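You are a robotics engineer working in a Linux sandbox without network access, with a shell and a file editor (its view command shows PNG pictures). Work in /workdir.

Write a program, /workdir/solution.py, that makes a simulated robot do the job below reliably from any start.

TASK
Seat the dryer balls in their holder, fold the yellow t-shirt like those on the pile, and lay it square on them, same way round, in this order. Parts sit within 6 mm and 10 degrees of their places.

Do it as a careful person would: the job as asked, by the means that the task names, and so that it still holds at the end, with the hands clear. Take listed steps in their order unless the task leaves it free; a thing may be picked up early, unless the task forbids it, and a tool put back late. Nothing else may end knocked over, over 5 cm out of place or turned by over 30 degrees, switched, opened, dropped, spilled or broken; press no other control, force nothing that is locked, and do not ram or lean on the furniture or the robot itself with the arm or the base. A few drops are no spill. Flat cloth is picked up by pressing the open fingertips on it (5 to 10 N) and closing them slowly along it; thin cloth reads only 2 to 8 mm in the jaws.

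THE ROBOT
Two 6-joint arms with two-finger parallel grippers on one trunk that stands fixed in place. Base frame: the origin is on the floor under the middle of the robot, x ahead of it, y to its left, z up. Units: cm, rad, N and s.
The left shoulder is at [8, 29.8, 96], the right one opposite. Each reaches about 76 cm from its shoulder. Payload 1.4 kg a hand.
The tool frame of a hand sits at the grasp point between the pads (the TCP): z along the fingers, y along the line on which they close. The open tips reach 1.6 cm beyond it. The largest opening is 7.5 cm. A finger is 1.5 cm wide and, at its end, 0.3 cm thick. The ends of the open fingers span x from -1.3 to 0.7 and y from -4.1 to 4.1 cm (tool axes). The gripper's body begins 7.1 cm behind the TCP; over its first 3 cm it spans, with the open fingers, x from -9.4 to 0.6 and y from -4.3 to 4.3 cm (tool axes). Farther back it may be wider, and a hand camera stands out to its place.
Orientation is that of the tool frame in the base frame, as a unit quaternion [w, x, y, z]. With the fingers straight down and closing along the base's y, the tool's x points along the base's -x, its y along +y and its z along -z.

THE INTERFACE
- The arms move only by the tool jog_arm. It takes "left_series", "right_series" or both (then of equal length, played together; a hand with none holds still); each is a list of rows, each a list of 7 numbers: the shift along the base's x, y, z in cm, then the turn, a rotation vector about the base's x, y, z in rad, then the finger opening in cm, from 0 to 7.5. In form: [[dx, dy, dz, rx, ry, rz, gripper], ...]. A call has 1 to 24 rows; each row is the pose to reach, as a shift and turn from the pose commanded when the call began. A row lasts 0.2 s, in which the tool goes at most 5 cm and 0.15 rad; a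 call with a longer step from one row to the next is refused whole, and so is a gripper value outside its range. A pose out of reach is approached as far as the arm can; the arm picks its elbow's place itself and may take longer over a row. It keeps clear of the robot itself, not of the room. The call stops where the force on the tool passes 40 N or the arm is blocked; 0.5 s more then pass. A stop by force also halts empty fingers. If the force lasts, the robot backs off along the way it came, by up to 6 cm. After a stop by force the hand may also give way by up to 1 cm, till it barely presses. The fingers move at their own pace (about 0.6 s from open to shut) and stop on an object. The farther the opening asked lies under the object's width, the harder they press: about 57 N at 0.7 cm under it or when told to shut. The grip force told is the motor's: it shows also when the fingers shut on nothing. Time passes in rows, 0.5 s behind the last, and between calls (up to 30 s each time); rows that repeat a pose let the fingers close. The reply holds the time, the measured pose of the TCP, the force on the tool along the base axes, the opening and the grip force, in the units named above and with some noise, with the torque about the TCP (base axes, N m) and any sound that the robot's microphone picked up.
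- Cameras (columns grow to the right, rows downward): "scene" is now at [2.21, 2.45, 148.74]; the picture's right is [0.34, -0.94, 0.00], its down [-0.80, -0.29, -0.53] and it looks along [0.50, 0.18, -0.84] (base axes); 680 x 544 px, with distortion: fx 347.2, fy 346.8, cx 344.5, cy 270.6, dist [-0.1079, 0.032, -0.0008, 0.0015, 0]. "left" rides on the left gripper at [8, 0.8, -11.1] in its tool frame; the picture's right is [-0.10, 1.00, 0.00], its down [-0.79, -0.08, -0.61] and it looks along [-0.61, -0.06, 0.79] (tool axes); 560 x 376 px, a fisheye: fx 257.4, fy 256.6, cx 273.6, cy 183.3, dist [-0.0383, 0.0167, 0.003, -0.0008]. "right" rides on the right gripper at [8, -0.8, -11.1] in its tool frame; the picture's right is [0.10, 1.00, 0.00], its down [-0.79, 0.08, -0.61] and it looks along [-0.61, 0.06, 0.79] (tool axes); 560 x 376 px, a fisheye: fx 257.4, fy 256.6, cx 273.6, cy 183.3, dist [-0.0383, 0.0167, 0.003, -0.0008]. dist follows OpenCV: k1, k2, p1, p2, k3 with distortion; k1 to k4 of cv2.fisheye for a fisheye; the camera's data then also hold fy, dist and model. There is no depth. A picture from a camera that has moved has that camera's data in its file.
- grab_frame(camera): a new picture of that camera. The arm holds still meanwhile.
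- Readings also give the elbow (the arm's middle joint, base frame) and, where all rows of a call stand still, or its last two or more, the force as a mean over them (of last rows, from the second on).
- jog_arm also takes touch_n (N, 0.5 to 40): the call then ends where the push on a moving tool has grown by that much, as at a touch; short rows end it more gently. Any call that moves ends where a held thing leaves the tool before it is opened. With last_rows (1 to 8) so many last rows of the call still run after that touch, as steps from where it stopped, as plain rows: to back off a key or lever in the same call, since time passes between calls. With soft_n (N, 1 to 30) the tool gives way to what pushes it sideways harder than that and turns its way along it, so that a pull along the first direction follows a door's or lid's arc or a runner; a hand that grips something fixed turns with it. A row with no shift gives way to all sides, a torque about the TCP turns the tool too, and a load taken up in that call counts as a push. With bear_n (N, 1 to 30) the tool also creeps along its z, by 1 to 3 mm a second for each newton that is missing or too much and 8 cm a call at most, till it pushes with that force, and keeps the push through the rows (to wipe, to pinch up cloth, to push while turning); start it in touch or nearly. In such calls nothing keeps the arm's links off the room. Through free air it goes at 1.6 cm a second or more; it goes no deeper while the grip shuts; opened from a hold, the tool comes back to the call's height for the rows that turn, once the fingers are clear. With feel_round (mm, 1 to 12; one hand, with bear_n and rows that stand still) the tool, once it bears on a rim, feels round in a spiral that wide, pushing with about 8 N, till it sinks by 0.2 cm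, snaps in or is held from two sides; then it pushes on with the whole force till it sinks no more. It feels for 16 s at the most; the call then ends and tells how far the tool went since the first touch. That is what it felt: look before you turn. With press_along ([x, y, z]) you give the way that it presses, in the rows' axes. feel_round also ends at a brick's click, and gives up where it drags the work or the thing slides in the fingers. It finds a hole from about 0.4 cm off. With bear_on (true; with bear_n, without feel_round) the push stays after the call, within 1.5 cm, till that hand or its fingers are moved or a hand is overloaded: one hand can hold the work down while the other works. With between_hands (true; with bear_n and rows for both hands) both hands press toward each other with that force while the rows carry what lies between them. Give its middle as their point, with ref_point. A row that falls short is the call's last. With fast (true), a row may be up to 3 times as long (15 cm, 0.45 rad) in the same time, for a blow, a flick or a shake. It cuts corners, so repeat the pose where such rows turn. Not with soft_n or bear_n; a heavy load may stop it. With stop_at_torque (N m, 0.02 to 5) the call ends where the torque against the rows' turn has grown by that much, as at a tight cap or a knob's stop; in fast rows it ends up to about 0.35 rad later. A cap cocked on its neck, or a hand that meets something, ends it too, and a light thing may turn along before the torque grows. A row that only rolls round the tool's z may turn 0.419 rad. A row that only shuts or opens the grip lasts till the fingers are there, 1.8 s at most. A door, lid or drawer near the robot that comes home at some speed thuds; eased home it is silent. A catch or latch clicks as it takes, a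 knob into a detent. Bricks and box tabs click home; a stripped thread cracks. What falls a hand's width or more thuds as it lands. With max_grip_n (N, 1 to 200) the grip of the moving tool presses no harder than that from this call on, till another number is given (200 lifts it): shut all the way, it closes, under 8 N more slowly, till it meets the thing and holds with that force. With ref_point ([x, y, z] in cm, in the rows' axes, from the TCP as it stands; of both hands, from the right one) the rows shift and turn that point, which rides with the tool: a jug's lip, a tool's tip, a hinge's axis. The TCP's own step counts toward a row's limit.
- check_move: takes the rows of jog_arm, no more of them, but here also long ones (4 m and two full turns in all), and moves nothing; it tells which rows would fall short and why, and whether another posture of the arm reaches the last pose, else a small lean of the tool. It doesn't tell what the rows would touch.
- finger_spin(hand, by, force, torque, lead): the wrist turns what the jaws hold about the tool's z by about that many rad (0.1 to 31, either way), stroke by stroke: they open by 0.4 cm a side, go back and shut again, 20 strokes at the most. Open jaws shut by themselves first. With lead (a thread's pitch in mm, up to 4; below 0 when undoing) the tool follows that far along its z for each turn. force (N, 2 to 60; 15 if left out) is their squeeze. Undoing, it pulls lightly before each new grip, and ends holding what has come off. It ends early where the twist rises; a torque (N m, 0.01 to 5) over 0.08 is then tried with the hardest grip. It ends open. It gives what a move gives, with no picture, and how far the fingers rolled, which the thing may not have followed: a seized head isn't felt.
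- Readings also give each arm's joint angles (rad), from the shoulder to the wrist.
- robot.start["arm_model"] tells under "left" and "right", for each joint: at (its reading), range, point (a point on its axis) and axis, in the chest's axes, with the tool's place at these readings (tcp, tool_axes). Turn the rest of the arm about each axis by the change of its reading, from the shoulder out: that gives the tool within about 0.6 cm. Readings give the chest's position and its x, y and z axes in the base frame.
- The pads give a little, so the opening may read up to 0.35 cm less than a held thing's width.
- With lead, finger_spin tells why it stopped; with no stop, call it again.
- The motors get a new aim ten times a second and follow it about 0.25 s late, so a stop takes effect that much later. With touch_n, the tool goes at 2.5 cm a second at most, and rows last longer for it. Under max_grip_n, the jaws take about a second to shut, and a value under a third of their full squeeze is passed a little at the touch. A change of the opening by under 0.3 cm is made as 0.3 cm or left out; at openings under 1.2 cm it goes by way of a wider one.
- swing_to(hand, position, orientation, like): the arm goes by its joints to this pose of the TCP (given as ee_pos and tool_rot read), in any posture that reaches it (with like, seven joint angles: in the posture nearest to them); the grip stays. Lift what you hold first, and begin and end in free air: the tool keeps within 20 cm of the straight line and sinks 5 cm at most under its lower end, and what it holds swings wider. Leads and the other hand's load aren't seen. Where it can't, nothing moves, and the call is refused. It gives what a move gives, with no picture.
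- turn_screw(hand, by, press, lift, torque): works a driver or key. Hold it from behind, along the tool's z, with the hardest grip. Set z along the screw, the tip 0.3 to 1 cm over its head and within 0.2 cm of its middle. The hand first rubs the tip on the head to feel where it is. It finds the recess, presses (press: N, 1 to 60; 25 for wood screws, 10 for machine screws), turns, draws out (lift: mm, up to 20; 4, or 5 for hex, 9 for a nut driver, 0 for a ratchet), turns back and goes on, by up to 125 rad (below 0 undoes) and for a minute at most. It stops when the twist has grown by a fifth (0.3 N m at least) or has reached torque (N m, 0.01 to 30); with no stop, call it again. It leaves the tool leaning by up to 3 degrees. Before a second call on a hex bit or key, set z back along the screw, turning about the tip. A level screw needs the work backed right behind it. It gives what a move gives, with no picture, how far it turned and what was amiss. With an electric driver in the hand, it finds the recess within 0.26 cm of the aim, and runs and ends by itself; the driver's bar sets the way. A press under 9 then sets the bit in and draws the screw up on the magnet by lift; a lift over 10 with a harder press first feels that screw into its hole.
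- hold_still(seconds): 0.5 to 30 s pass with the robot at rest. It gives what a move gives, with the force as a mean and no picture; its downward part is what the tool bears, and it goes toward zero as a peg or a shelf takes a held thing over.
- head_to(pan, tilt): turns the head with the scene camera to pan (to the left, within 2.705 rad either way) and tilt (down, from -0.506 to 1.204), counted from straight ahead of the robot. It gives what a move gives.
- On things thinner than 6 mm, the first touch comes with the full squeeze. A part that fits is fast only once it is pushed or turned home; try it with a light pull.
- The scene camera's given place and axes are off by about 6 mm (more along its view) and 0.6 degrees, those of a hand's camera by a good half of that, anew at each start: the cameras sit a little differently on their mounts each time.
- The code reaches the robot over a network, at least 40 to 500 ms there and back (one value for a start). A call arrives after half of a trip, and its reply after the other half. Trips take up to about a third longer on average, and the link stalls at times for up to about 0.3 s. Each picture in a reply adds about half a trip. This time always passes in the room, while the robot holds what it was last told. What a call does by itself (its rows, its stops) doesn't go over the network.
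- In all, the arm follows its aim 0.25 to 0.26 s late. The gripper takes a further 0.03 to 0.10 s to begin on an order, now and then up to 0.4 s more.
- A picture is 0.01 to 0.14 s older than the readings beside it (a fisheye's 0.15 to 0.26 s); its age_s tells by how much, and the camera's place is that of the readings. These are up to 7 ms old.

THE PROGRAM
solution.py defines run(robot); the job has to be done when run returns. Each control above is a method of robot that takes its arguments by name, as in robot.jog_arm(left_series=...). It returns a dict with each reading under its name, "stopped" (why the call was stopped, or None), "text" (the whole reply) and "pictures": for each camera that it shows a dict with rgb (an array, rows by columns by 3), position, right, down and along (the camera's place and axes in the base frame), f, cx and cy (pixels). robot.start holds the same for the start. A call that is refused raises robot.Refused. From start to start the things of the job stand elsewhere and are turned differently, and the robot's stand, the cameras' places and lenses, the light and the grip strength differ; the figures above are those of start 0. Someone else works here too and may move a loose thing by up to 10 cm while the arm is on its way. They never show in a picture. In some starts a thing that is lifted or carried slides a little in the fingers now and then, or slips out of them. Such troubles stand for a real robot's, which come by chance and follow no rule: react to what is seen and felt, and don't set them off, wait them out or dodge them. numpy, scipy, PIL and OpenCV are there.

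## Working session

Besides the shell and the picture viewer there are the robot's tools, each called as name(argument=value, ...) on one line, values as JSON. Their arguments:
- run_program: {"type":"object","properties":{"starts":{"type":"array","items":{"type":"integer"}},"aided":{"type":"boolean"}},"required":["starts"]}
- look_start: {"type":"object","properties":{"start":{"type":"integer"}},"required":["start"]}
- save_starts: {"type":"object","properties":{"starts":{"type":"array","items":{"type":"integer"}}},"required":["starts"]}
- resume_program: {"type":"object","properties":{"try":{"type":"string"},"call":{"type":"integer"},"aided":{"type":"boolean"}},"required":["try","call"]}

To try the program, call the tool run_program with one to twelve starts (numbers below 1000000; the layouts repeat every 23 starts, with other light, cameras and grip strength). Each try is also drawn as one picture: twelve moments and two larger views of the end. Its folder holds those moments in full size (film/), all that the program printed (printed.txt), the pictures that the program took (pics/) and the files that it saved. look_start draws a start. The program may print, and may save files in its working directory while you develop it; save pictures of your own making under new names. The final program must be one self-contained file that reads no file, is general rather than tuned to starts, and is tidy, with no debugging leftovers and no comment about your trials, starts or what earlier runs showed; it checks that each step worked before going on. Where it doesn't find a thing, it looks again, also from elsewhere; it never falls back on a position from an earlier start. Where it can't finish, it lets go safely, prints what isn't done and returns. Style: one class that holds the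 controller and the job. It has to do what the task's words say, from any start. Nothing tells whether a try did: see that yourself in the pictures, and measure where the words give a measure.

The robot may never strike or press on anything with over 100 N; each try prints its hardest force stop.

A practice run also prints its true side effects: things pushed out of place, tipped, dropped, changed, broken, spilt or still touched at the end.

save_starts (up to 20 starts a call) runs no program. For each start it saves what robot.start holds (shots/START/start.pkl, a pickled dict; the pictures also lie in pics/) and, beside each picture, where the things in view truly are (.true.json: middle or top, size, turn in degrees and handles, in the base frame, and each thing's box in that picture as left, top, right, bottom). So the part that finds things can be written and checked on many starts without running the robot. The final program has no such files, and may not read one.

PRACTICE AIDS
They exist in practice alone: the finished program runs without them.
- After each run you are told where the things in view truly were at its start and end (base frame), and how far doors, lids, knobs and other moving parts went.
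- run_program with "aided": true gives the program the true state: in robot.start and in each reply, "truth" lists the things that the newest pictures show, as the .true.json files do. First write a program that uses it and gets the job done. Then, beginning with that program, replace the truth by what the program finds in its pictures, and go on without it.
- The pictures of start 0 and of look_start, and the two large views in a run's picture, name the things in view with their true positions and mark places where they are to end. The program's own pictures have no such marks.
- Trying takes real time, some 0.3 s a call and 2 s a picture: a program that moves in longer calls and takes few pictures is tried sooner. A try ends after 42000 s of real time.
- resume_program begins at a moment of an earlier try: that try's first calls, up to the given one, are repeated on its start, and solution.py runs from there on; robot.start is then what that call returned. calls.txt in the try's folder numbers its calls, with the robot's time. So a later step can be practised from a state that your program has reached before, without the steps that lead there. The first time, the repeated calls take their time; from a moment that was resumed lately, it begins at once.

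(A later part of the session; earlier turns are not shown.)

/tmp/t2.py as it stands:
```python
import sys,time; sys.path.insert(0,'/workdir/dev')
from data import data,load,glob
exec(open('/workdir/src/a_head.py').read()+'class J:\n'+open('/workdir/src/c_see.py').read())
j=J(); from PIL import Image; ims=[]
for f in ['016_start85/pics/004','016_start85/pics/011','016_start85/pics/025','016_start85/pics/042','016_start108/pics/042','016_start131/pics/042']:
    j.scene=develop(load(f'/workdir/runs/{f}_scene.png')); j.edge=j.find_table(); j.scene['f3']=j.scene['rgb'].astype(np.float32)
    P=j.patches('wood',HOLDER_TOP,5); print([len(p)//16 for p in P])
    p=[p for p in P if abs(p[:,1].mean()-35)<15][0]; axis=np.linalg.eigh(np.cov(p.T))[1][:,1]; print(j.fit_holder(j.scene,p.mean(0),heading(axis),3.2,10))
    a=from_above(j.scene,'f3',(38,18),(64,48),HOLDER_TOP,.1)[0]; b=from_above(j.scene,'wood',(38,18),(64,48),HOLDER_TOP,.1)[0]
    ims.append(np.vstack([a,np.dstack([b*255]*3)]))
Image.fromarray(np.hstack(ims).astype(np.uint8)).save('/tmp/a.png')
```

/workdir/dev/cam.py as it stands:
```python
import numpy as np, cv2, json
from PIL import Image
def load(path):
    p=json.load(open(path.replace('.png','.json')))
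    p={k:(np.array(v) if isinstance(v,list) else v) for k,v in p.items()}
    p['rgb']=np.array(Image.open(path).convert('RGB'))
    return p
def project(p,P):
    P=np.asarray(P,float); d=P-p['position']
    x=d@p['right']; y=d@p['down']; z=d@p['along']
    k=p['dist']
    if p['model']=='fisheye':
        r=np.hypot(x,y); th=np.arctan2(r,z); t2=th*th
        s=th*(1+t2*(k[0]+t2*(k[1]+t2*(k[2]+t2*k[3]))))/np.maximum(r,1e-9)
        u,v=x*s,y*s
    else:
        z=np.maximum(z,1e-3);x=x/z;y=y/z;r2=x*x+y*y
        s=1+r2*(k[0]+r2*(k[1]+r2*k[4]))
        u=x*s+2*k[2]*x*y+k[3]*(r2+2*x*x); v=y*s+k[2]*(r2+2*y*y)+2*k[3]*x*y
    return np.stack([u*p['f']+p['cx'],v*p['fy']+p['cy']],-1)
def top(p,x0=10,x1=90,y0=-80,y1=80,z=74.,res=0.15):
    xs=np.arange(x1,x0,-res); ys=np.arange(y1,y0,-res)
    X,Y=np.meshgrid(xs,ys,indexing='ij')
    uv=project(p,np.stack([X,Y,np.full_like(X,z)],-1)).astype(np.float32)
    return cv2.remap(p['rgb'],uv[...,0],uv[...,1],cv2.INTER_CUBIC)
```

```bash
cd /workdir && cat src/c_see.py
```

```text
    # ------------------------------------------------------------------ seeing

    def look(self):
        """A new picture from the scene camera."""
        reply = self.robot.grab_frame(camera='scene')
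        self.scene = develop(reply['pictures']['scene'])
        self.things = reply.get('truth') or []  #DBG

    def look_from(self, hand):
        """A new picture from a hand's camera, with the gripper and the lens's rim blanked out."""
        picture = self.robot.grab_frame(camera=hand)['pictures'][hand]
        rot, half = self.rot(hand), self.opening(hand) / 2
        tcp = self.tip(hand) - rot.apply(TIP)
        hidden = cv2.dilate((picture['rgb'].max(2) < 8).astype(np.uint8), np.ones((9, 9)))
        hidden[250:] = 1
        for side in (1, -1):
            finger = [(x, side * (half + y), 2.0) for x in (-1, 0.6) for y in (-0.45, 0.7)]
            finger += [(x, side * (half + y), -5) for x in (-3, 0.8) for y in (-0.4, 3.4)]
            corners = project(picture, tcp + rot.apply(finger)).astype(np.int32)
            cv2.fillConvexPoly(hidden, cv2.convexHull(corners), 1)
        return develop(picture, hidden > 0)

    def search(self, finder, what):
        """What finder makes of the scene; where it finds nothing, the head turns and looks again."""
        found = finder()
        for pan in (0.0, -0.45, 0.45):
            if found is not None:
                break
            self.park(*HANDS)
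            self.now = self.robot.head_to(pan=pan, tilt=HEAD_TILT)
            self.look()
            found = finder()
            self.now = self.robot.head_to(pan=0.0, tilt=HEAD_TILT)
        if found is None:
            raise RuntimeError(f'I cannot find {what}')
        return found

    def search_beside(self, hand, finder, what):
        """Searches for a thing that the hand may hide. It moves aside only then: a wall may be near."""
        found = finder()
        if hand not in self.wide and (found is None or SIDE[hand] * found.centre[1] > 38):
            self.wide.add(hand)
            self.park(hand)
            self.look()
            found = None
        return found or self.search(finder, what)

    def find_table(self):
        """The x of the table's front edge."""
        colour, xy = from_above(self.scene, 'colour', (12, -25), (55, 25), TABLE, 0.2)
        light = np.median(np.nan_to_num(colour[..., 2], nan=-2), axis=1)
        rise = (light[6:] - light[:-6]) * (light[6:] > -0.3)
        return xy[rise.argmax() + 3, 0, 0] if rise.max() > 0.3 else None

    def patches(self, layer, z, gap):
        """The patches of one colour on the table, each as its points, the largest first."""
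        values, xy = from_above(self.scene, layer, (self.edge - 1, -95),
                                (self.edge + TABLE_DEPTH, 85), z, 0.25)
        mask = ndimage.binary_opening(values > 0.5)
        labels, count = ndimage.label(ndimage.binary_dilation(mask, iterations=gap))
        return sorted((xy[mask & (labels == k + 1)] for k in range(count)), key=len, reverse=True)

    @staticmethod
    def fit_pose(score, centre, yaw, span, turn):
        """The centre and yaw near the given ones that score best, found from coarse to fine."""
        for half, step, swing in ((span, 0.4, turn), (0.4, 0.1, turn / 5)):
            centres = centre + grid(half, step)
            yaws = yaw + np.linspace(-swing, swing, 9)
            scores = np.array([score(centres, y) for y in yaws])
            i, j = np.unravel_index(scores.argmax(), scores.shape)
            centre, yaw = centres[j], yaws[i]
        return SimpleNamespace(centre=centre, yaw=yaw, score=scores.max())

    @staticmethod
    def contrast(picture, layer, centres, yaw, points, normals, z, width=0.3):
        """For each centre, how much more of the layer lies inside each edge point than outside."""
        sides = []
        for offset in (-width, width):
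            xy = centres[:, None] + placed(points + offset * normals, 0, yaw)
            sides.append(sample(picture, layer, level(xy, z)))
        return sides[0] - sides[1]

    def fit_holder(self, picture, centre, yaw, span, turn):
        """The holder's pose, by its outline and the rims of its empty cups."""
        long, wide = HOLDER_HALF
        edge = [((a, s * wide), (0, s)) for s in (1, -1) for a in np.linspace(-9.3, 9.3, 14)]
        edge += [((s * long, b), (s, 0)) for s in (1, -1) for b in np.linspace(-3, 3, 8)]
        points, normals = np.array(edge, float).transpose(1, 0, 2)
        sight = picture['position'][:2] - placed(points, centre, yaw)
        z = np.where((placed(normals, 0, yaw) * sight).sum(1) > 0, TABLE, HOLDER_TOP)
        spokes = np.array([toward(a) for a in range(0, 360, 24)] * 3)
        rims = spokes * CUP_RADIUS + np.repeat(CUPS, 15, axis=0)

        def score(centres, angle):
            outline = self.contrast(picture, 'wood', centres, angle, points, normals, z)
            cups = self.contrast(picture, 'colour', centres, angle, rims, spokes, HOLDER_TOP)
            shade = np.clip(-cups[..., 2], -0.1, 0.4) * (abs(cups[..., 0]) < 0.12)
            return (np.nansum(outline, 1) + np.nansum(shade, 1)) / len(points)

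        return self.fit_pose(score, centre, yaw, span, turn)

    def find_holder(self):
        fits = []
        for points in self.patches('wood', HOLDER_TOP, 5):
            if 40 < len(points) / 16 < 260:
                axis = np.linalg.eigh(np.cov(points.T))[1][:, 1]
                fits.append(self.fit_holder(self.scene, points.mean(0), heading(axis), 3.2, 10))
        best = max(fits, key=lambda fit: fit.score, default=None)
        if best is None or best.score < 0.3:
            return None
        best.cups = placed(CUPS, best.centre, best.yaw)
        wood = sample(self.scene, 'wood', level(best.cups[:, None] + grid(1, 0.5), SEATED_Z))
        best.empty = [k for k in range(len(CUPS)) if wood[k].mean() > 0.5]
        return best

    def holder_in_view(self, picture):
        """The holder as the left hand's camera sees it, or None if it is not where it stood."""
        centre = self.holder.centre + self.shift_of('left')
        best = max((self.fit_holder(picture, start, self.holder.yaw, 3.2, 8)
                    for start in placed(CUPS, centre, self.holder.yaw)), key=lambda fit: fit.score)
        note('  holder seen', best.centre - centre, best.yaw - self.holder.yaw, best.score)  #DBG
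        return best if best.score > 0.2 and norm(best.centre - centre) < 3.2 else None

    def find_pile(self):
        """The pose of the pile's top shirt; its yaw points to the collar."""
        patches = self.patches('red', PILE_TOP - 1.1, 3)
        if not patches or len(patches[0]) / 16 < 200:
            return None
        corners = np.array(FOLDED_OUTLINE + [(a, -b) for a, b in FOLDED_OUTLINE[-2::-1]], float)
        points, normals = [], []
        for a, b in zip(corners, corners[1:]):
            count = int(np.ceil(norm(b - a)))
            points += [a + (b - a) * (k + 0.5) / count for k in range(count)]
            normals += [-perp(unit(b - a))] * count
        points, normals = np.array(points), np.array(normals)
        spokes = np.array([toward(a) for a in range(120, 241, 15)])

        def score(centres, angle):
            outline = self.contrast(self.scene, 'red', centres, angle, points, normals, PILE_TOP - 1.1, 0.4)
            neck = self.contrast(self.scene, 'colour', centres, angle, vec(8, 0) + 4.2 * spokes, spokes,
                                 PILE_TOP - 1.1, 0.7)
            shade = np.clip(-neck[..., 0] - neck[..., 2], -0.12, 0.12)
            return np.nansum(outline, 1) / len(points) + 1.5 * np.nansum(shade, 1) / len(spokes)

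        best = max((self.fit_pose(score, patches[0].mean(0), yaw, 1.6, 15) for yaw in range(0, 360, 30)),
                   key=lambda fit: fit.score)
        best.yaw = wrap(best.yaw)
        return best if best.score > 0.5 else None

    @staticmethod
    def roundness(picture, centres, band=0.14, full=0.3):
        """For each centre, how well a grey ball there explains the picture (0 to 1)."""
        sight = unit(centres - picture['position'])
        first = unit(np.cross(sight, [0, 1, 0]))
        angles = np.linspace(0, 2 * np.pi, 20, endpoint=False)[:, None]
        ring = first[:, None] * np.cos(angles) + np.cross(sight, first)[:, None] * np.sin(angles)
        core, inner, outer = (sample(picture, 'colour', centres[:, None] + ring * k * BALL_RADIUS)
                              for k in (0.55, 1 - band, 1 + band))
        step = np.minimum(norm(outer - inner) / full, 1) - 0.3 * np.minimum(norm(inner - core) / 0.6, 1)
        grey = (norm(inner[..., :2]) < 0.17) & (core[..., 2] > -1.6) & (inner[..., 2] < 0)
        return np.where(np.isnan(step), 0.25, step * grey).mean(1)

    def find_loose_balls(self):
        """The middles of the balls that lie on the table, at most one for each empty cup."""
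        colour, xy = from_above(self.scene, 'colour', (self.edge, -85),
                                (self.edge + TABLE_DEPTH, 85), BALL_Z, 0.4)
        shade = colour[..., 2]
        spots = xy[(norm(colour[..., :2]) < 0.15) & (shade < -0.15) & (shade > -1.2)]
        spots = spots[norm(spots[:, None] - self.holder.cups).min(1) > 3]
        scores = self.roundness(self.scene, level(spots, BALL_Z))
        balls = []
        self.ball_scores = []  #DBG
        while len(balls) < len(self.holder.empty) and scores.max(initial=0) > (0.76 if balls else 0.55):
            near = level(spots[scores.argmax()] + grid(0.4, 0.1), BALL_Z)
            fine = self.roundness(self.scene, near)
            weight = np.maximum(fine - fine.max() + 0.05, 0)
            balls.append(weight @ near / weight.sum())
            self.ball_scores.append(round(float(scores.max()), 2))  #DBG
            scores[norm(spots - balls[-1][:2]) < 4] = 0
        self.ball_rest = scores.max(initial=0)  #DBG
        return balls or None

    def ball_in_view(self, picture, place):
        """The middle of a ball near the place, by its direction and apparent size; or None."""
        spots = place + level(grid(3.6, 0.3), 0)
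        scores = self.roundness(picture, spots)
        if scores.max() < 0.5:
            note('  no ball', scores.max())  #DBG
            return None
        rays = spots[scores.argmax()] + level(grid(0.6, 0.1), 0) - picture['position']
        centres = (picture['position'] + rays * np.linspace(0.9, 1.1, 17)[:, None, None]).reshape(-1, 3)
        best = centres[self.roundness(picture, centres, 0.04, 0.6).argmax()]
        note('  ball seen', spots[scores.argmax()] - place, scores.max(), 'fine', best - place)  #DBG
        return best

    def find_shirt(self, z=TABLE + 0.4):
        """The yellow shirt as it appears on the level z: points, outline, area and depth map."""
        step, low = 0.2, vec(self.edge - 8, -90)
        values, xy = from_above(self.scene, 'yellow', low, (self.edge + TABLE_DEPTH + 4, 60), z, step)
        mask = cv2.morphologyEx((values > 0.5).astype(np.uint8), cv2.MORPH_OPEN, np.ones((3, 3)))
        contours = cv2.findContours(mask, cv2.RETR_EXTERNAL, cv2.CHAIN_APPROX_NONE)[0]
        contour = max(contours, key=cv2.contourArea, default=None)
        if contour is None or cv2.contourArea(contour) * step ** 2 < 100:
            return None
        mask = cv2.drawContours(mask * 0, [contour], -1, 1, -1) > 0
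        depth = (ndimage.distance_transform_edt(mask) - ndimage.distance_transform_edt(~mask)) * step
        return SimpleNamespace(points=xy[mask], outline=low + contour[:, 0, ::-1] * step, z=z, low=low,
                               step=step, xy=xy, depth=depth, area=mask.sum() * step ** 2)

    def look_at_shirt(self, z=TABLE + 0.4):
        self.look()
        self.shirt = self.search(lambda: self.find_shirt(z), 'the yellow t-shirt')
        note('LOOK', self.now['t'], round(time.time() - self.t0), 'area', round(self.shirt.area), [(t['centre'], t['own_corners'], t['neck']) for t in self.things if 'yellow' in t['name']])  #DBG

    def depth_in_shirt(self, points):
        """How far inside the shirt's outline the points lie (below zero: outside)."""
        cells = np.moveaxis((points - self.shirt.low) / self.shirt.step, -1, 0)
        return ndimage.map_coordinates(self.shirt.depth, cells, order=1, mode='nearest')

    def seen_shift(self, hand):
        """How far from its place in the scene picture a touching hand's camera sees the shirt's edge."""
        picture, tip, guess = self.look_from(hand), self.tip(hand), self.shift_of(hand)
        yellow, xy = from_above(picture, 'yellow', tip[:2] - 6.5, tip[:2] + 6.5, tip[2], 0.1)
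        lit = sample(picture, 'colour', level(xy, tip[2]))[..., 2] > -1.3
        cloth = ndimage.binary_opening(yellow > 0.5)
        bare = ndimage.binary_opening((yellow < 0.5) & lit, iterations=2)
        edge = xy[cloth & ndimage.binary_dilation(bare, iterations=2) & (norm(xy - tip[:2]) < 6.5)]
        if len(edge) < 40:
            note('  shift', hand, 'no edge')  #DBG
            return None
        offsets = grid(3, 0.1)
        misfit = abs(self.depth_in_shirt(edge[::len(edge) // 60 + 1] - guess - offsets[:, None]) - 0.2)
        cost = np.minimum(misfit, 0.8).mean(1) + 0.025 * (offsets ** 2).sum(1)
        note('  shift', hand, guess, '+', offsets[cost.argmin()], 'n', len(edge), 'cost', cost.min())  #DBG
        return guess + offsets[cost.argmin()] if cost.min() < 0.45 else None

    def shirt_edge(self, frame):
        """Points round the shirt's outline in the frame, and the outward normal at each."""
        outline = ndimage.gaussian_filter1d(self.in_frame(frame, self.shirt.outline), 3, axis=0, mode='wrap')
        along = unit(np.roll(outline, -3, 0) - np.roll(outline, 3, 0))
        normals = along[:, ::-1] * (1, -1)
        return outline[::5], normals[::5] * np.sign((normals * outline).sum())

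    def inside(self, point, depth):
        """The nearest point that lies that deep inside the shirt's outline."""
        deep = self.shirt.xy[self.shirt.depth > min(depth, self.shirt.depth.max() / 2)]
        return deep[norm(deep - point).argmin()]

    @staticmethod
    def outermost(points, direction, band=0.4):
        """The middle of those points that reach farthest in the direction."""
        extent = points @ unit(direction)
        return points[extent > extent.max() - band].mean(0)

    def heap_ends(self):
        """The heap's two protruding ends: a pointed one (sleeve) and a blunt one (collar)."""
        centre = self.shirt.points.mean(0)
        rays = self.shirt.outline - centre
        angles = np.round(heading(rays.T)).astype(int) % 360
        radius = np.zeros(360)
        np.maximum.at(radius, angles, norm(rays))
        radius = ndimage.maximum_filter1d(radius, 3, mode='wrap')
        pointed, blunt = (ndimage.gaussian_filter1d(radius, s, mode='wrap') for s in (3, 7))
        blunt -= 0.5 * ndimage.gaussian_filter1d(radius, 25, mode='wrap')
        collar, gap = max(itertools.product(range(360), range(110, 150)),
                          key=lambda c: blunt[c[0]] + pointed[c[0] - c[1]])
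        return [centre + toward(a) * radius[a] for a in (collar - gap, collar)]

    def shirt_frame(self, yaw=180.0):
        """Axes of the shirt: a runs from the middle of the hem to the collar, b across it."""
        points, best = self.shirt.points, None
        for angle in yaw + np.arange(-30, 31.0):
            a, b = points @ toward(angle), points @ perp(toward(angle))
            hem = np.percentile(a, 0.5) - 0.15
            body = b[a < hem + 16]
            low, high = np.percentile(body, [0.7, 99.3]) + vec(-0.15, 0.15)
            fill = len(body) * self.shirt.step ** 2 / (16 * (high - low))
            if best is None or fill > best.fill:
                best = SimpleNamespace(origin=placed((hem, (low + high) / 2), 0, angle), yaw=angle,
                                       width=high - low, length=a.max() - 0.2 - hem, fill=fill)
        note('  frame', best.origin, best.yaw, 'W', best.width, 'L', best.length, 'fill', best.fill)  #DBG
        return best

    @staticmethod
    def in_frame(frame, points):
        return placed(points - frame.origin, 0, -frame.yaw)

    def yellow_in(self, frame):
        """Looks, and returns a and b of all that is yellow, though an arm may cut the shirt in parts."""
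        self.look()
        yellow, xy = from_above(self.scene, 'yellow', frame.origin - (45, 32), frame.origin + (10, 32),
                                TABLE + 0.6, 0.2)
        return self.in_frame(frame, xy[ndimage.binary_opening(yellow > 0.5)]).T

    def fold_line(self, frame, hand):
        """How far the straight edge on the hand's side is from the middle, at the hem and at the sleeve."""
        a, b = self.yellow_in(frame)
        stations = np.arange(1.5, SLEEVE_AT + 2)
        reach = np.array([(-SIDE[hand] * b[abs(a - s) < 0.5]).max(initial=-50) for s in stations])
        slopes = np.arange(-0.3, 0.3, 0.004)
        starts = reach - slopes[:, None] * stations
        outer = np.sort(starts)[:, -2]
        best = np.exp(-((starts - outer[:, None]) / 0.35) ** 2).sum(1).argmax()
        note('  line', hand, outer[best] + slopes[best] * vec(0, SLEEVE_AT), np.maximum(reach[::3], 0))  #DBG
        return outer[best] + slopes[best] * vec(0, SLEEVE_AT)

    def packet_frame(self, yaw):
        """The smallest rectangle round the folded shirt, its yaw near the given one."""
        outline = self.shirt.outline
        yaw = min(yaw + np.arange(-35, 36.0), key=lambda y: np.ptp(placed(outline, 0, -y), axis=0).prod())
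        local = placed(outline, 0, -yaw)
        length, width = np.ptp(local, axis=0)
        centre = placed((local.min(0) + local.max(0)) / 2, 0, yaw)
        note('  packet', centre, yaw, 'L', length, 'W', width, 'fill', self.shirt.area / length / width)  #DBG
        return SimpleNamespace(origin=centre, yaw=yaw, length=length, width=width)
```

```bash
cd /workdir && cat src/d_job.py
```

```text
    # ------------------------------------------------------------------ the dryer balls

    def survey(self):
        """Finds the table, the holder and the pile."""
        self.park(*HANDS)
        self.look()
        self.edge = self.edge or self.search(self.find_table, 'the table')
        self.holder = self.search_beside('left', self.find_holder, 'the ball holder')
        self.pile = self.search_beside('right', self.find_pile, 'the pile')
        block = placed(grid(1, 0.125) * HOLDER_HALF, self.holder.centre, self.holder.yaw)
        stack = placed(grid(1, 0.25) * (9.5, 8.8), self.pile.centre, self.pile.yaw)
        self.obstacles = np.r_[level(block, SEATED_Z + BALL_RADIUS), level(stack, PILE_TOP)]
        note('SURVEY', self.now['t'], round(time.time() - self.t0), 'edge', self.edge, 'holder', self.holder.centre, self.holder.yaw, self.holder.score, 'pile', self.pile.centre, self.pile.yaw, self.pile.score)  #DBG

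    def seat_balls(self):
        """Fills the holder's cups, looking at the table anew before each ball."""
        for _ in range(14):
            self.survey()
            if not self.holder.empty:
                return
            if self.holds_ball('left') or self.fetch_ball():
                self.seat_ball(max(self.holder.empty, key=lambda k: distance('left', self.holder.cups[k])))
        raise RuntimeError('the balls do not stay in their holder')

    def fetch_ball(self):
        """Takes a loose ball in the left hand, or brings it nearer with the right one."""
        balls = self.search(self.find_loose_balls, 'a loose dryer ball')
        ball = min(balls, key=lambda b: distance('left', b))
        shirt = self.find_shirt(TABLE + 1)
        clutter = np.concatenate([self.obstacles[:, :2], *([] if shirt is None else [shirt.points[::20]]),
                                  *(b[:2] + grid(2, 2) for b in balls if b is not ball)])
        note('BALL', ball, 'of', len(balls), 'cups', self.holder.empty, self.ball_scores, self.ball_rest)  #DBG
        if distance('left', ball) < 56:
            return self.take_ball('left', ball, clutter)
        if self.take_ball('right', ball, clutter):
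            spots = vec(self.edge + 22, 0) + grid(14, 2)
            room = norm(spots[:, None] - clutter).min(1)
            cost = np.maximum(distance('left', spots), distance('right', spots)) + 5 * np.maximum(0, 8 - room)
            place = at(spots[cost.argmin()] + self.shift_of('right'), BALL_Z + 0.1)
            rot = self.grip_rot('right', place, azimuth('right', place))
            self.move({'right': self.travel('right', at(place, 86), rot)})
            self.set_ball_down('right', place, rot)
        return False

    @staticmethod
    def grip_rot(hand, place, yaw):
        rot = within_reach(hand, place - UP, orient(yaw))
        if rot is None:
            raise RuntimeError('a ball or its place is out of reach')
        return rot

    def holds_ball(self, hand):
        return self.aim[hand][2] == BALL_GRIP and self.opening(hand) > BALL_GRIP + 0.2

    def take_ball(self, hand, ball, clutter):
        """Grips the ball, with the fingers clear of the clutter round it, and lifts it."""
        def crowding(yaw):
            fingers = ball[:2] + np.outer([4.1, -4.1], perp(toward(yaw)))
            return 30 * max(0, 2.5 - norm(fingers[:, None] - clutter).min())

        facing = azimuth(hand, ball)
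        yaw = min(facing + np.arange(-90, 91, 15), key=lambda y: crowding(y) + 0.2 * abs(y - facing))
        place = ball + at(self.shift_of(hand), 0)
        rot = self.grip_rot(hand, place, yaw)
        self.move({hand: self.travel(hand, place + 11 * UP, rot, 7.5) + [self.pose(hand, place + 5 * UP, rot)]})
        seen = self.ball_in_view(self.look_from(hand), place)
        if seen is None:
            return False
        if norm(seen - place) < 3:
            self.learn_shift(hand, (seen - ball)[:2])
        tip = seen + rot.apply(BALL_TO_TIP)
        if not self.move({hand: [self.pose(hand, tip + 4 * UP, rot), self.pose(hand, tip, rot, None, 1.5)]}):
            return False
        note('  at ball', hand, self.tip(hand), 'want', tip, 'yaw', yaw - facing, 'tilt', tilt_of(rot), self.now[hand + '_contact_force'])  #DBG
        self.move({hand: [(tip, None, None)] + [(tip + 0.1 * k * UP, None, BALL_GRIP) for k in (1, 0, 1, 0)]
                   + [self.pose(hand, at(tip, 86), rot)]})
        note('  holding', self.opening(hand), self.now[hand + '_grip_force'])  #DBG
        return self.holds_ball(hand)

    def seat_ball(self, index):
        """Takes the ball over a cup, looks from the hand where the holder is, and sets the ball in."""
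        cup = self.holder.cups[index] + self.shift_of('left')
        facing = azimuth('left', cup)
        askew = (self.holder.yaw - facing + 90) % 180 - 90
        rot = self.grip_rot('left', at(cup, BALL_Z), facing + askew - np.clip(askew, -35, 35))
        self.move({'left': self.travel('left', at(cup, 86), rot) + [self.pose('left', at(cup, 81), rot)]})
        seen = self.holder_in_view(self.look_from('left')) if self.holds_ball('left') else None
        if seen is not None:
            self.set_ball_down('left', at(placed(CUPS[index], seen.centre, seen.yaw), SEATED_Z + 0.4), rot)

    def set_ball_down(self, hand, centre, rot):
        tip = centre + rot.apply(BALL_TO_TIP)
        self.move({hand: [self.pose(hand, tip + 3.5 * UP, rot), self.pose(hand, tip, rot, None, 1.2)]}, free=False)
        note('  down', self.tip(hand), 'want', tip, 'tilt', tilt_of(rot), self.now[hand + '_contact_force'], self.opening(hand))  #DBG
        self.move({hand: [(tip + 0.1 * k * UP, None, 6.5) for k in (1, 0, 1)]
                   + [self.pose(hand, at(tip, 86), rot, None, 3)]})

    # ------------------------------------------------------------------ spreading the shirt

    def choose_lane(self):
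        """Where the shirt is to lie, collar toward the robot: the y of its middle, the x of its hem."""
        self.hem = np.clip(self.edge + 38.5, 63, max(69, self.edge + 33.5))
        self.front = max(self.edge + 3.5, 28)
        x, y = self.obstacles[:, :2].T
        half = np.interp(self.hem - x, [-8, -2, 10, 16], [0, 17, 17, 23])
        lanes = np.arange(-20, 16.0)
        gaps = (abs(y - lanes[:, None]) - half).min(1)
        cost = 3 * np.maximum(0, 1.5 - gaps) + 0.3 * np.maximum(0, 5 - gaps) + 0.04 * lanes ** 2
        self.lane = lanes[cost.argmin()]
        note('LANE', self.lane, 'gap', gaps[cost.argmin()], 'hem', self.hem)  #DBG

    def turn_heap(self):
        """Slides the heap into the lane, its sleeve to the left and its collar to the right."""
        goal = vec(self.front + 12, self.lane)
        for _ in range(3):
            centre = self.shirt.points.mean(0)
            turn = (235 - heading(self.heap_ends()[1] - centre) + 90) % 360 - 90
            note('HEAP', centre, 'turn', turn, 'goal', goal)  #DBG
            if abs(turn) < 25 and norm(centre - goal) < 7:
                return
            hand = min(HANDS, key=lambda h: max(distance(h, centre), distance(h, goal)))
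            ends = [at(point + self.shift_of(hand), TABLE + 2.4) for point in (centre, goal)]
            turn = np.clip(1.15 * turn, -190, 190)
            yaw = (azimuth(hand, ends[0]) + azimuth(hand, ends[1]) - turn) / 2
            tilt = max(tilt_of(self.grip_rot(hand, end, y)) for end, y in zip(ends, (yaw, yaw + turn)))
            path = []
            for slid, turned in ((0, 0), (0.3, 0.1), (0.55, 0.35), (0.8, 0.65), (1, 1)):
                tip = ends[0] + slid * (ends[1] - ends[0])
                path.append(self.pose(hand, tip, leaning(tilt, azimuth(hand, tip)) * orient(yaw + turned * turn)))
            self.move({hand: self.travel(hand, ends[0] + 9 * UP, path[0][1], 7.5) + [(*path[0], 2.5)]})
            self.move({hand: path[1:] + [self.pose(hand, ends[1] + 9 * UP, path[-1][1])]})
            self.park(hand)
            self.look_at_shirt(TABLE + 1)

    def lay_out(self, spots, half, profile, yaws, away, width=3.5):
        """Lifts the shirt by two spots and lays it down along a profile of (x, z) in the lane."""
        routes = {}
        for hand, spot in zip(HANDS, spots):
            y = self.lane + SIDE[hand] * half
            routes[hand] = [at(spot, TABLE), at(spot, TABLE + 10)] + [vec(x, y, z) for x, z in profile]
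        note('LAY', spots, half)  #DBG
        poses = self.grasp(routes, dict(zip(HANDS, yaws)), width=width, span=60)
        if poses is None:
            return False
        held = self.draw(poses, 0, None, 4.6)
        self.release(HANDS, {hand: (away[0], SIDE[hand] * away[1]) for hand in HANDS})
        return held

    def shake_out_heap(self):
        """Lifts the heap by its sleeve and collar, so that it falls open."""
        self.look_at_shirt(TABLE + 1)
        self.turn_heap()
        sleeve, collar = self.heap_ends()
        spots = [self.inside(sleeve, 1.2), collar + 2 * unit(self.shirt.points.mean(0) - collar)]
        near = self.front
        far = min(near + 34, 67)
        profile = [(far - 7, 112), (far, 106), (0.44 * near + 0.56 * far, 86), (near, TABLE + 1.5)]
        return self.lay_out(spots, 9.5, profile, (30, 120), (-2, 2), width=4)

    def hang_by_sleeves(self, first):
        """Lifts the shirt by both sleeves and lays it down with the hem away from the robot."""
        outline = self.shirt.outline
        if first:
            beside = outline[norm(outline - self.outermost(outline, vec(-1.2, -1))) < 24]
            ends = [self.outermost(outline, vec(-1.2, 1)), self.outermost(beside, vec(0.3, -1))]
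        else:
            ends = [self.outermost(outline, vec(-0.3, side)) for side in (1, -1)]
        near = self.front
        far = min(near + 29, 67)
        profile = [(far - 7, 107), (far, 102), (near + 16, 85), (near, TABLE + 1.3)]
        return self.lay_out([self.inside(end, 1.0) for end in ends], 19.5, profile, (-45, 45), (0, 2.5))

    def hang_by_hem(self, frame):
        """Lifts the shirt by the corners of its hem and draws it out flat, away from the robot."""
        outline = self.shirt.outline[self.in_frame(frame, self.shirt.outline)[:, 0] < 9]
        spots = [self.inside(self.outermost(outline, toward(frame.yaw + 180 + 45 * side), 0.2), 1.1)
                 for side in (1, -1)]
        near = max(self.hem - 44, 20)
        profile = [(near + 2, 114), (near, 104 if near < self.edge - 2 else 110),
                   (self.hem - 30, 96), (self.hem - 14, 84), (self.hem - 1, TABLE + 1.3)]
        half = min(norm(spots[0] - spots[1]) / 2 + 0.2, SHIRT_WIDTH / 2 - 0.7)
        return self.lay_out(spots, half, profile, (-75, 75), (1.5, 0))

    def spread_shirt(self):
        """Brings the shirt from its heap to lying flat in the lane, and returns its frame."""
        last = None
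        for _ in range(9):
            self.look_at_shirt()
            frame = self.shirt_frame()
            square_hem = frame.fill > 0.95 and abs(frame.width - SHIRT_WIDTH) < 2
            if square_hem and frame.length > SHIRT_LENGTH - 2.5 and self.shirt.area > 0.92 * SHIRT_AREA:
                if abs(frame.yaw - 180) < 12 and norm(frame.origin - (self.hem, self.lane)) < 6:
                    return frame
                self.hang_by_hem(frame)
            elif self.shirt.area < 0.4 * SHIRT_AREA:
                last = 'heap' if self.shake_out_heap() else None
            elif last == 'sleeves':
                last = 'hem' if self.hang_by_hem(frame) else last
            else:
                last = 'sleeves' if self.hang_by_sleeves(first=last == 'heap') else last
        raise RuntimeError('the t-shirt does not come to lie flat')

    # ------------------------------------------------------------------ folding the shirt

    def side_edge(self, frame, hand, low, high):
        """How far the shirt reaches toward the hand's side between two distances from the hem."""
        a, b = self.in_frame(frame, self.shirt.points).T
        return (-SIDE[hand] * b[(a > low) & (a < high)]).max(initial=0)

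    def aim_at_collar(self, frame):
        """Turns the frame about the middle of the hem till it points between the collar's two tips."""
        outline = self.in_frame(frame, self.shirt.outline)
        neck = sum(self.outermost(outline, vec(1, side), 0.3) for side in (0.25, -0.25)) / 2
        note('  neck', neck)  #DBG
        frame.yaw += np.clip(heading(neck), -4, 4)

    def follow(self, frame, hand, edges):
        """Looks again and moves the frame along with the hem and with the hand's side of the shirt."""
        self.look_at_shirt()
        a, b = self.in_frame(frame, self.shirt.points).T
        low, high = -SIDE[hand] * (self.side_marks(frame, hand) - edges)
        turn = np.clip((high - low) / 14, -0.1, 0.1)
        slid = np.percentile(a[abs(b) < 5], 0.5) - 0.15, low - 4 * turn
        frame.origin = placed(slid, frame.origin, frame.yaw)
        frame.yaw += np.degrees(turn)
        note('  edges', [(a, round(float(self.side_edge(frame, 'left', a - 1, a + 1)), 1), round(float(self.side_edge(frame, 'right', a - 1, a + 1)), 1)) for a in (2, 6, 10, 18, 26, 31)], 'slid', np.array(slid), np.degrees(turn))  #DBG

    def side_marks(self, frame, hand):
        return vec(self.side_edge(frame, hand, 3, 5), self.side_edge(frame, hand, 17, 19))

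    def fold_side(self, frame, hand):
        """Draws the sleeve over the back and steers it till that side's fold lies straight and true."""
        mirror = vec(1, -SIDE[hand])
        outline = self.in_frame(frame, self.shirt.outline) * mirror
        cuff = self.outermost(outline[outline[:, 0] > 16], vec(0, 1), 0.9)
        spot = self.inside(placed(cuff * mirror, frame.origin, frame.yaw), 0.9)
        a, b = self.in_frame(frame, spot) * mirror
        end = min(21.5 - b, 3)
        middle, radius = (b + end) / 2, (b - end) / 2
        route = [(a - t / 260, middle + radius * toward(t)[0], 0.8 + 0.9 * radius * toward(t)[1])
                 for t in (35, 80, 130)] + [(a - 0.7, end, 2.6), (a - 0.7, end, 2)]
        route = [at(spot, TABLE)] + [at(placed(point[:2] * mirror, frame.origin, frame.yaw), TABLE + point[2])
                                     for point in np.array(route)]
        turns = [Rot.from_euler('xy', (30 * SIDE[hand] * k, -12 * k), degrees=True) for k in (0, 0, 0.33, 0.67, 1, 1)]
        note('SLEEVE', hand, a, b)  #DBG
        poses = self.grasp({hand: route}, {hand: frame.yaw - 180}, turns)
        if poses is None:
            return
        held, moved = self.draw(poses, 0, -1, 3.2), np.zeros(2)
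        for _ in range(6):
            at_hem, at_sleeve = self.fold_line(frame, hand) - FOLD_LINE
            if not held or max(abs(at_hem) / 0.5, abs(at_sleeve) / 0.35) < 1:
                break
            step = np.clip((0.6 * (at_hem - at_sleeve), -1.8 * at_sleeve), (-1, -3), (1.5, 1.5))
            moved = np.clip(moved + step, (-2, -8), (5, 3))
            held = self.draw(poses, -2, -1, 1.2, placed(moved * mirror, 0, frame.yaw))
        if held:
            self.draw(poses, -1, None, 1.2, placed(moved * mirror, 0, frame.yaw))
        note('  moved', moved)  #DBG
        self.release([hand], {hand: (0, -1.7 * SIDE[hand])})

    def fold_sides(self, frame):
        """Folds both sides in, so that a straight strip is left."""
        self.aim_at_collar(frame)
        for hand, other in (HANDS, HANDS[::-1]):
            anchor = self.side_marks(frame, other)
            for _ in range(3):
                if self.side_edge(frame, hand, 18, 32) > FOLD_LINE[1] + 4:
                    self.fold_side(frame, hand)
                    self.follow(frame, other, anchor)

    def strip_frame(self):
        frame = self.packet_frame(180)
        frame.origin = placed((-frame.length / 2, 0), frame.origin, frame.yaw)
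        return frame

    def shoulder_spots(self, frame):
        """Where to pinch the strip beside its collar."""
        outline = self.in_frame(frame, self.shirt.outline)
        top = outline[abs(outline[:, 0] - frame.length + 8) < 3, 1]
        middle = (top.min() + top.max()) / 2
        return {hand: self.inside(placed((frame.length, middle - 8.2 * SIDE[hand]), frame.origin, frame.yaw), 1.3)
                for hand in HANDS}

    def push_strip(self, frame, way):
        """Presses on the strip and slides it that far away from the table's edge."""
        middle = placed((frame.length / 2, 0), frame.origin, frame.yaw)
        hand = min(HANDS, key=lambda h: distance(h, middle))
        start = at(middle + self.shift_of(hand), TABLE)
        end = start + vec(way, 0, 0)
        rot = self.grip_rot(hand, end, 0)
        note('PUSH', hand, start, way, tilt_of(rot))  #DBG
        self.move({hand: self.travel(hand, start + 8 * UP, rot, 7.5) + [(start + 3.5 * UP, rot, None, 3)]})
        self.touch_down({hand: start + 0.5 * UP})
        depth = self.tip(hand)[2] - TABLE - 0.8 * np.interp(distance(hand, start), *PRESS_DEPTH)
        self.move({hand: [(start + depth * UP, None, None, 0.7), (end + depth * UP, None, None, 1),
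                          (end + 3 * UP, None, None, 1.5), self.pose(hand, end + 8 * UP, rot)]})
        self.park(hand)

    def fold_in_half(self, frame):
        """Lifts the strip by its shoulders, draws it nearer if need be, and lays them over on the hem."""
        spots = self.shoulder_spots(frame)
        nearest = min(spot[0] for spot in spots.values())
        if nearest < self.edge + 2.7:
            return self.push_strip(frame, self.edge + 4 - nearest)
        grips = {hand: self.in_frame(frame, spot) for hand, spot in spots.items()}
        middle = np.mean(list(grips.values()), axis=0)
        reach = max(distance(hand, frame.origin + (0, 6.7 * SIDE[hand])) for hand in HANDS)
        pull = np.clip(1.1 * (reach - 63), 0, max(0, min(nearest - 22, frame.origin[0] - self.edge - 22)))
        routes = {}
        for hand, (start, b) in grips.items():
            end = pull + frame.length - start - OVERLAP
            centre, radius = (start + pull + end) / 2, (start + pull - end) / 2
            route = [(start, b, 0), (start + min(pull, 1.5) - 0.5, b, 4), (start + pull - 2.2, b, 8)]
            route += [(centre + radius * toward(t)[0], b - middle[1], 0.8 + 0.85 * radius * toward(t)[1])
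                      for t in (60, 90, 120, 150)] + [(end, b - middle[1], 2.6)]
            routes[hand] = [at(placed(point[:2], frame.origin, frame.yaw), TABLE + point[2]) for point in route]
        note('HALF', frame.length, 'pull', pull, grips)  #DBG
        poses = self.grasp(routes, {'left': -80, 'right': 80}, lean=25)
        if poses is None:
            return None
        if self.draw(poses, 0, 2, 3.5):
            a, b = self.yellow_in(frame)
            hem = np.percentile(a[abs(b) < 5], 0.5) - 0.15
            corners = np.percentile(b[a < hem + 4], (1, 99))
            note('  hem', hem - pull, corners)  #DBG
            offset = np.clip((hem - pull, corners.mean()), -3, 3)
            self.draw(poses, 2, None, 3.5, placed(offset, 0, frame.yaw))
        return self.release(HANDS, {hand: (2, 0) for hand in HANDS})

    def fold_shirt(self):
        self.choose_lane()
        self.fold_sides(self.spread_shirt())
        for _ in range(5):
            self.fold_in_half(self.strip_frame())
            self.look_at_shirt(TABLE + 0.8)
            if self.packet_frame(0).length < 26:
                return
        raise RuntimeError('the t-shirt does not fold in half')

    # ------------------------------------------------------------------ the pile

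    def drag_onto_pile(self, packet):
        """Lifts the folded shirt by a corner of its fold and draws it onto the pile."""
        pile = self.pile
        spot = self.inside(placed((-packet.length / 2, -packet.width / 2), packet.origin, packet.yaw), 1.1)
        goal = placed(self.in_frame(packet, spot), pile.centre, pile.yaw)
        back, first, turn = unit(pile.centre - goal), heading(spot - packet.origin), wrap(pile.yaw - packet.yaw)
        points, headings, gone = towing_path(
            spot, first, goal + 11 * back, first + turn,
            lambda p: (distance('right', p) < 73) & (p[:, 0] < self.edge + TABLE_DEPTH - 7))
        points[:, 0] = np.minimum(points[:, 0], self.edge + TABLE_DEPTH - 5)
        route = [at(spot, TABLE), *level(points, TABLE + np.interp(gone, [0, 6, 14], [8, 14, 18]))]
        route += [at(goal + k * back, PILE_TOP + z) for k, z in ((7.5, 10), (4.5, 6), (2, 3), (0, 1.6))]
        turns = [about_z(angle - first) for angle in (first, *headings)] + [about_z(turn)] * 4
        shape = self.shirt_edge(packet)
        note('DRAG', spot, goal, 'turn', turn)  #DBG
        poses = self.grasp({'right': route}, {'right': wrap(first + 90)}, turns, width=4)
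        if poses is None:
            return False
        held = self.draw(poses, 0, -4, 2.5)
        for k in (-4, -3, -2):
            self.look()
            held = held and self.draw(poses, k, k + 1, 2.5)
        self.look()
        seen = self.fit_pose(lambda centres, yaw: np.nanmean(self.contrast(
            self.scene, 'yellow', centres, yaw, *shape, PILE_TOP + 1.2, 0.7), 1),
            pile.centre + 2 * back, pile.yaw, 4.4, 20)
        note('  watch', placed(seen.centre - pile.centre, 0, -pile.yaw), wrap(seen.yaw - pile.yaw), seen.score, 'back', back)  #DBG
        held = held and self.draw(poses, -1, None, 2.5)
        self.release(['right'])
        return held

    def stack_shirt(self):
        for _ in range(3):
            self.survey()
            self.shirt = self.search(lambda: self.find_shirt(TABLE + 1.2), 'the folded t-shirt')
            if self.drag_onto_pile(self.packet_frame(0)):
                break
        self.park(*HANDS)
        self.look_at_shirt(PILE_TOP + 1.2)
        packet = self.packet_frame(self.pile.yaw)
        note('RESULT', placed(packet.origin - self.pile.centre, 0, -self.pile.yaw), packet.yaw - self.pile.yaw, packet.length, packet.width)  #DBG

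    # ------------------------------------------------------------------ the whole job

    def let_go(self):
        """Sets down what the hands still hold and takes them away."""
        for hand in HANDS:
            if self.holds_ball(hand):
                place = vec(self.edge + 8, 15 * SIDE[hand], BALL_Z + 0.1)
                rot = orient(azimuth(hand, place))
                self.move({hand: self.travel(hand, at(place, 86), rot)})
                self.set_ball_down(hand, place, rot)
        self.move({hand: [(None, None, 6.5)] * 3 for hand in HANDS})
        self.park(*HANDS)

    def run(self):
        steps = [('seat the dryer balls', self.seat_balls), ('fold the t-shirt', self.fold_shirt),
                 ('lay it on the pile', self.stack_shirt)]
        self.now = self.robot.head_to(pan=0.0, tilt=HEAD_TILT)
        steps = trial(self, steps)  #DBG
        for done, (_, step) in enumerate(steps):
            try:
                step()
            except (RuntimeError, self.robot.Refused) as trouble:
                self.let_go()
                print(f'Not done: {", ".join(name for name, _ in steps[done:])}; {trouble}.')
                note('FAILED', trouble)  #DBG
                return
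        print('Done.')


def trial(job, steps): return steps  #DBG
def run(robot):
    LaundryJob(robot).run()
```

```bash
cd /workdir && cat dev/t2.py && cat dev/shadow.py && cat build.py && cat dev/mock2.py && ls runs | tail -20 && ls dev
```

```text
def trial(job, steps):
    job.shift={'left':vec(0.6,-0.3),'right':vec(1.4,0.7)}
    job.survey()
    for lane in (-15,-4,10):
        for x,z in ((28,74),(26,74),(24,74),(24,82),(22,82),(20,82)):
            rows=job.series({h:[(vec(35,lane+6.7*SIDE[h],85),orient(-80*SIDE[h],28),4),(vec(x,lane+6.7*SIDE[h],z),orient(-80*SIDE[h],28),4)] for h in HANDS})
            note('CHK',lane,x,z,job.robot.check_move(**rows)['text'][:200])
    return steps[1:]
import sys; sys.path.insert(0,'/workdir/dev')
from cam import load
g={}; exec(open('/workdir/solution.py').read(),g); globals().update(g)
cam=vec(2.2,0,148.7)
print(load('/workdir/runs/028_start85/pics/124_scene.png')['position'])
def hidden(hand,tip,rot,pts):
    m,body=posture(hand,tip,rot)
    if body is None: return None,m
    j4,w=body[3],body[4]
    S=[(p,4) for p in body[:3]]+[(j4+(w-j4)*k,4.3) for k in (0,.33,.66,1)]+[(tip+rot.apply(k),r) for k,r in (([-4,0,-12],5),([-4,0,-17],4.5),([-1,0,-6],2.5),([5,0,-13],1),([8,0,-13],1.5))]
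    d=unit(pts-cam); h=np.zeros(len(pts),bool)
    for p,r in S: h|=norm(np.cross(d,p-cam))<r
    return h,m
def show(hand,lane,hem,roll,pitch,yaw=0):
    tip=vec(hem-29.5,lane,76.6); rot=Rot.from_euler('xy',(-roll*SIDE[hand],-pitch),degrees=True)*orient(yaw*SIDE[hand])
    st=np.arange(0,33,1.); pts=np.c_[hem-st,st*0+lane+9*SIDE[hand],st*0+74.6]
    h,m=hidden(hand,tip,rot,pts)
    return ('unreach'.ljust(33) if h is None else ''.join('#' if x else '.' for x in h))+('!' if m<0.05 else ' ')
print(orient(0).apply(UP),(Rot.from_euler('xy',(30,-12),degrees=True)*orient(0)).apply(UP))
for roll,pitch in ((-25,45),(-15,40),(-15,46),(0,36),(0,43)):
    print('roll',roll,'pitch',pitch)
    for lane in (-16,-4,10): print('  ',str(lane).rjust(3),*[show(h,lane,hem,roll,pitch) for hem in (63,69) for h in HANDS])
"""build.py [final|trial.py]"""
import sys
s=''.join(open(f'/workdir/src/{n}.py').read() for n in ('a_head','b_move','c_see','d_job')).replace('\n\nclass Laundry','\n\n\nclass Laundry').replace('\n\n\n\nclass','\n\n\nclass')
if sys.argv[1:]==['final']: s=''.join(l for l in s.splitlines(True) if not l.rstrip().endswith('#DBG'))
elif sys.argv[1:]: s+='\n'+open(sys.argv[1]).read()
open('/workdir/solution.py','w').write(s)
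"""kinematic stand-in: mock2.py layouts..."""
import pickle,numpy as np,sys,os,builtins,time
sys.path.insert(0,'/workdir/dev')
from data import data
from cam import load
from scipy.spatial.transform import Rotation as Rot
D=data()
class Refused(Exception): pass
def turned(path,c,c1,a=0):
    p=load('/workdir/runs/'+path+'_scene.png'); R=Rot.from_euler('z',a,degrees=True)
    p['position']=R.apply(p['position']-[*c,0])+[*c1,0]
    for k in('right','down','along'): p[k]=R.apply(p[k])
    return p
class Mock:
    Refused=Refused
    def __init__(s,st,g):
        s.start=pickle.load(open(f'/workdir/shots/{st}/start.pkl','rb')); s.n={k:v for k,v in s.start.items()}; s.g=g; s.st=st; s.tag=''; s.cmd={h:np.array(s.n[h+'_ee_pos']) for h in('left','right')}
    def check_move(s,**kw): return {'text':'every row is in reach'}
    def jog_arm(s,**kw):
        n=dict(s.n); g=s.g
        for h in('left','right'):
            rows=kw.get(h+'_series')
            if not rows: continue
            assert len(rows)<=24
            p=s.cmd[h];q=n[h+'_tool_rot'];R=Rot.from_quat([*q[1:],q[0]]); pr=np.zeros(7); bad=[]; low=[]
            for r in np.array(rows):
                assert np.linalg.norm(r[:3]-pr[:3])<=5 and (Rot.from_rotvec(r[3:6])*Rot.from_rotvec(pr[3:6]).inv()).magnitude()<=.15 and 0<=r[6]<=7.5,(r,pr,s.tag)
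                pr=r; Q=Rot.from_rotvec(r[3:6])*R; tip=p+r[:3]+Q.apply(g['TIP']); m=g['posture'](h,tip,Q)
                if m[0]<0.0: bad.append((np.round(tip),round(m[0],2)))
                t=tip.copy(); t[2]=max(t[2],74.3); low.append(s.job.headroom(t,Q))
            if bad: print('  UNREACH',s.tag,h,len(bad),min(bad,key=lambda b:b[1]))
            if min(low)<0.8: print('  LOW',s.tag,h,round(min(low),1))
            q=Q.as_quat(); s.cmd[h]=p+pr[:3]; n[h+'_ee_pos']=list(p+pr[:3]+[0,0,max(0,74.3-tip[2])]); n[h+'_tool_rot']=[q[3],*q[:3]]; n[h+'_opening']=4.6 if pr[6]==4.0 and s.tag=='balls' else max(pr[6],.3); N=len(rows)
        n['t']=round(n['t']+N*.2+.7,1); n['stopped']=None; s.n=n; return n
    def head_to(s,**kw): return s.n
    def grab_frame(s,camera):
        P=dict(s.start['pictures']); j=s.job; t=s.tag; to=(j.hem,j.lane)
        P['scene']={'turn_heap':lambda:turned('016_start85/pics/042',(44,-4),(j.front+12,j.lane)),
          'shake_out_heap':lambda:turned('016_start85/pics/054',(63,0),(j.front+32,j.lane)),'hang_by_sleeves':lambda:turned('016_start108/pics/065',(63,-1),(j.front+32,j.lane)),
          'hang_by_hem':lambda:turned('018_start85/pics/078',(66.2,-3.3),to),'fold_sideleft':lambda:turned('018_start85/pics/094',(66.2,-3.3),to),
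          'fold_cornerleft':lambda:turned('018_start85/pics/094',(66.2,-3.3),to),'fold_sideright':lambda:turned('015_start85/pics/106',(66.5,-3.3),to),
          'fold_cornerright':lambda:turned('015_start85/pics/106',(66.5,-3.3),to),'fold_in_half':lambda:turned('020_start85/pics/122',(57,-4),(max(62,j.edge+22),j.lane)) if s.n['left_opening']>1 else turned('015_start85/pics/106',(66.5,-3.3),to),
          'drag_onto_pile':lambda:turned('021_start85/pics/142',(47.6,-49.7),j.pile.centre,j.pile.yaw+25)}.get(t,lambda:D[s.st]['pics'][0])()
        return {'pictures':P}
for st in map(int,sys.argv[1:]):
    g={}; exec(open('/workdir/solution.py').read(),g)
    if not os.environ.get('V'): g['note']=lambda *a: print(' ',m.tag,*[round(float(x),1) if isinstance(x,float) else x for x in a]) if a[0] in('FAILED','PUSH','HALF','  NO STANCE','LANE','CORNER','  tow bend') or a[0]=='  stance' and a[-1]>45 else None
    print('==',st); m=Mock(st,g); J=g['LaundryJob']; j=m.job=J(m)
    for name in 'turn_heap shake_out_heap hang_by_sleeves hang_by_hem fold_side fold_in_half drag_onto_pile'.split():
        def w(*a,f=getattr(j,name),name=name,**k):
            m.tag=name+(a[1] if name in('fold_side',) else ''); r=f(*a,**k)
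            if name=='shake_out_heap': m.tag=name
            return r
        setattr(j,name,w)
    def balls():
        j.survey(); m.tag='balls'; j.ball_in_view=lambda p,place: place; j.holder_in_view=lambda p: j.holder; B=j.find_loose_balls()
        for k,b in enumerate(B):
            j.find_loose_balls=lambda:[b]
            j.fetch_ball(); j.seat_ball(k); j.park('left','right')
        m.tag=''; j.survey=lambda:(j.park('left','right'),j.look())
    j.seat_balls=balls; t=time.time()
    j.run(); print(m.n['t'],'cpu',round(time.time()-t))
016_start39
016_start62
016_start85
017_start85
018_start85
019_start85
020_start85
021_start85
022_start85
023_start85
024_start85
025_start232
025_start233
025_start237
025_start240
025_start246
025_start249
026_start85
027_start85
028_start85
__pycache__
base.py
big.py
cam.py
core.py
data.py
e1.py
e10.py
e11.py
e12.py
e13.py
e14.py
e15.py
e16.py
e2.py
e3.py
e4.py
e5.py
e6.py
e7.py
e8.py
e9.py
lanes.py
layouts.py
lib.py
log.sh
mock.py
mock2.py
pinches.py
shadow.py
sheet.py
t1.py
t2.py
tops.py
tv.py
```

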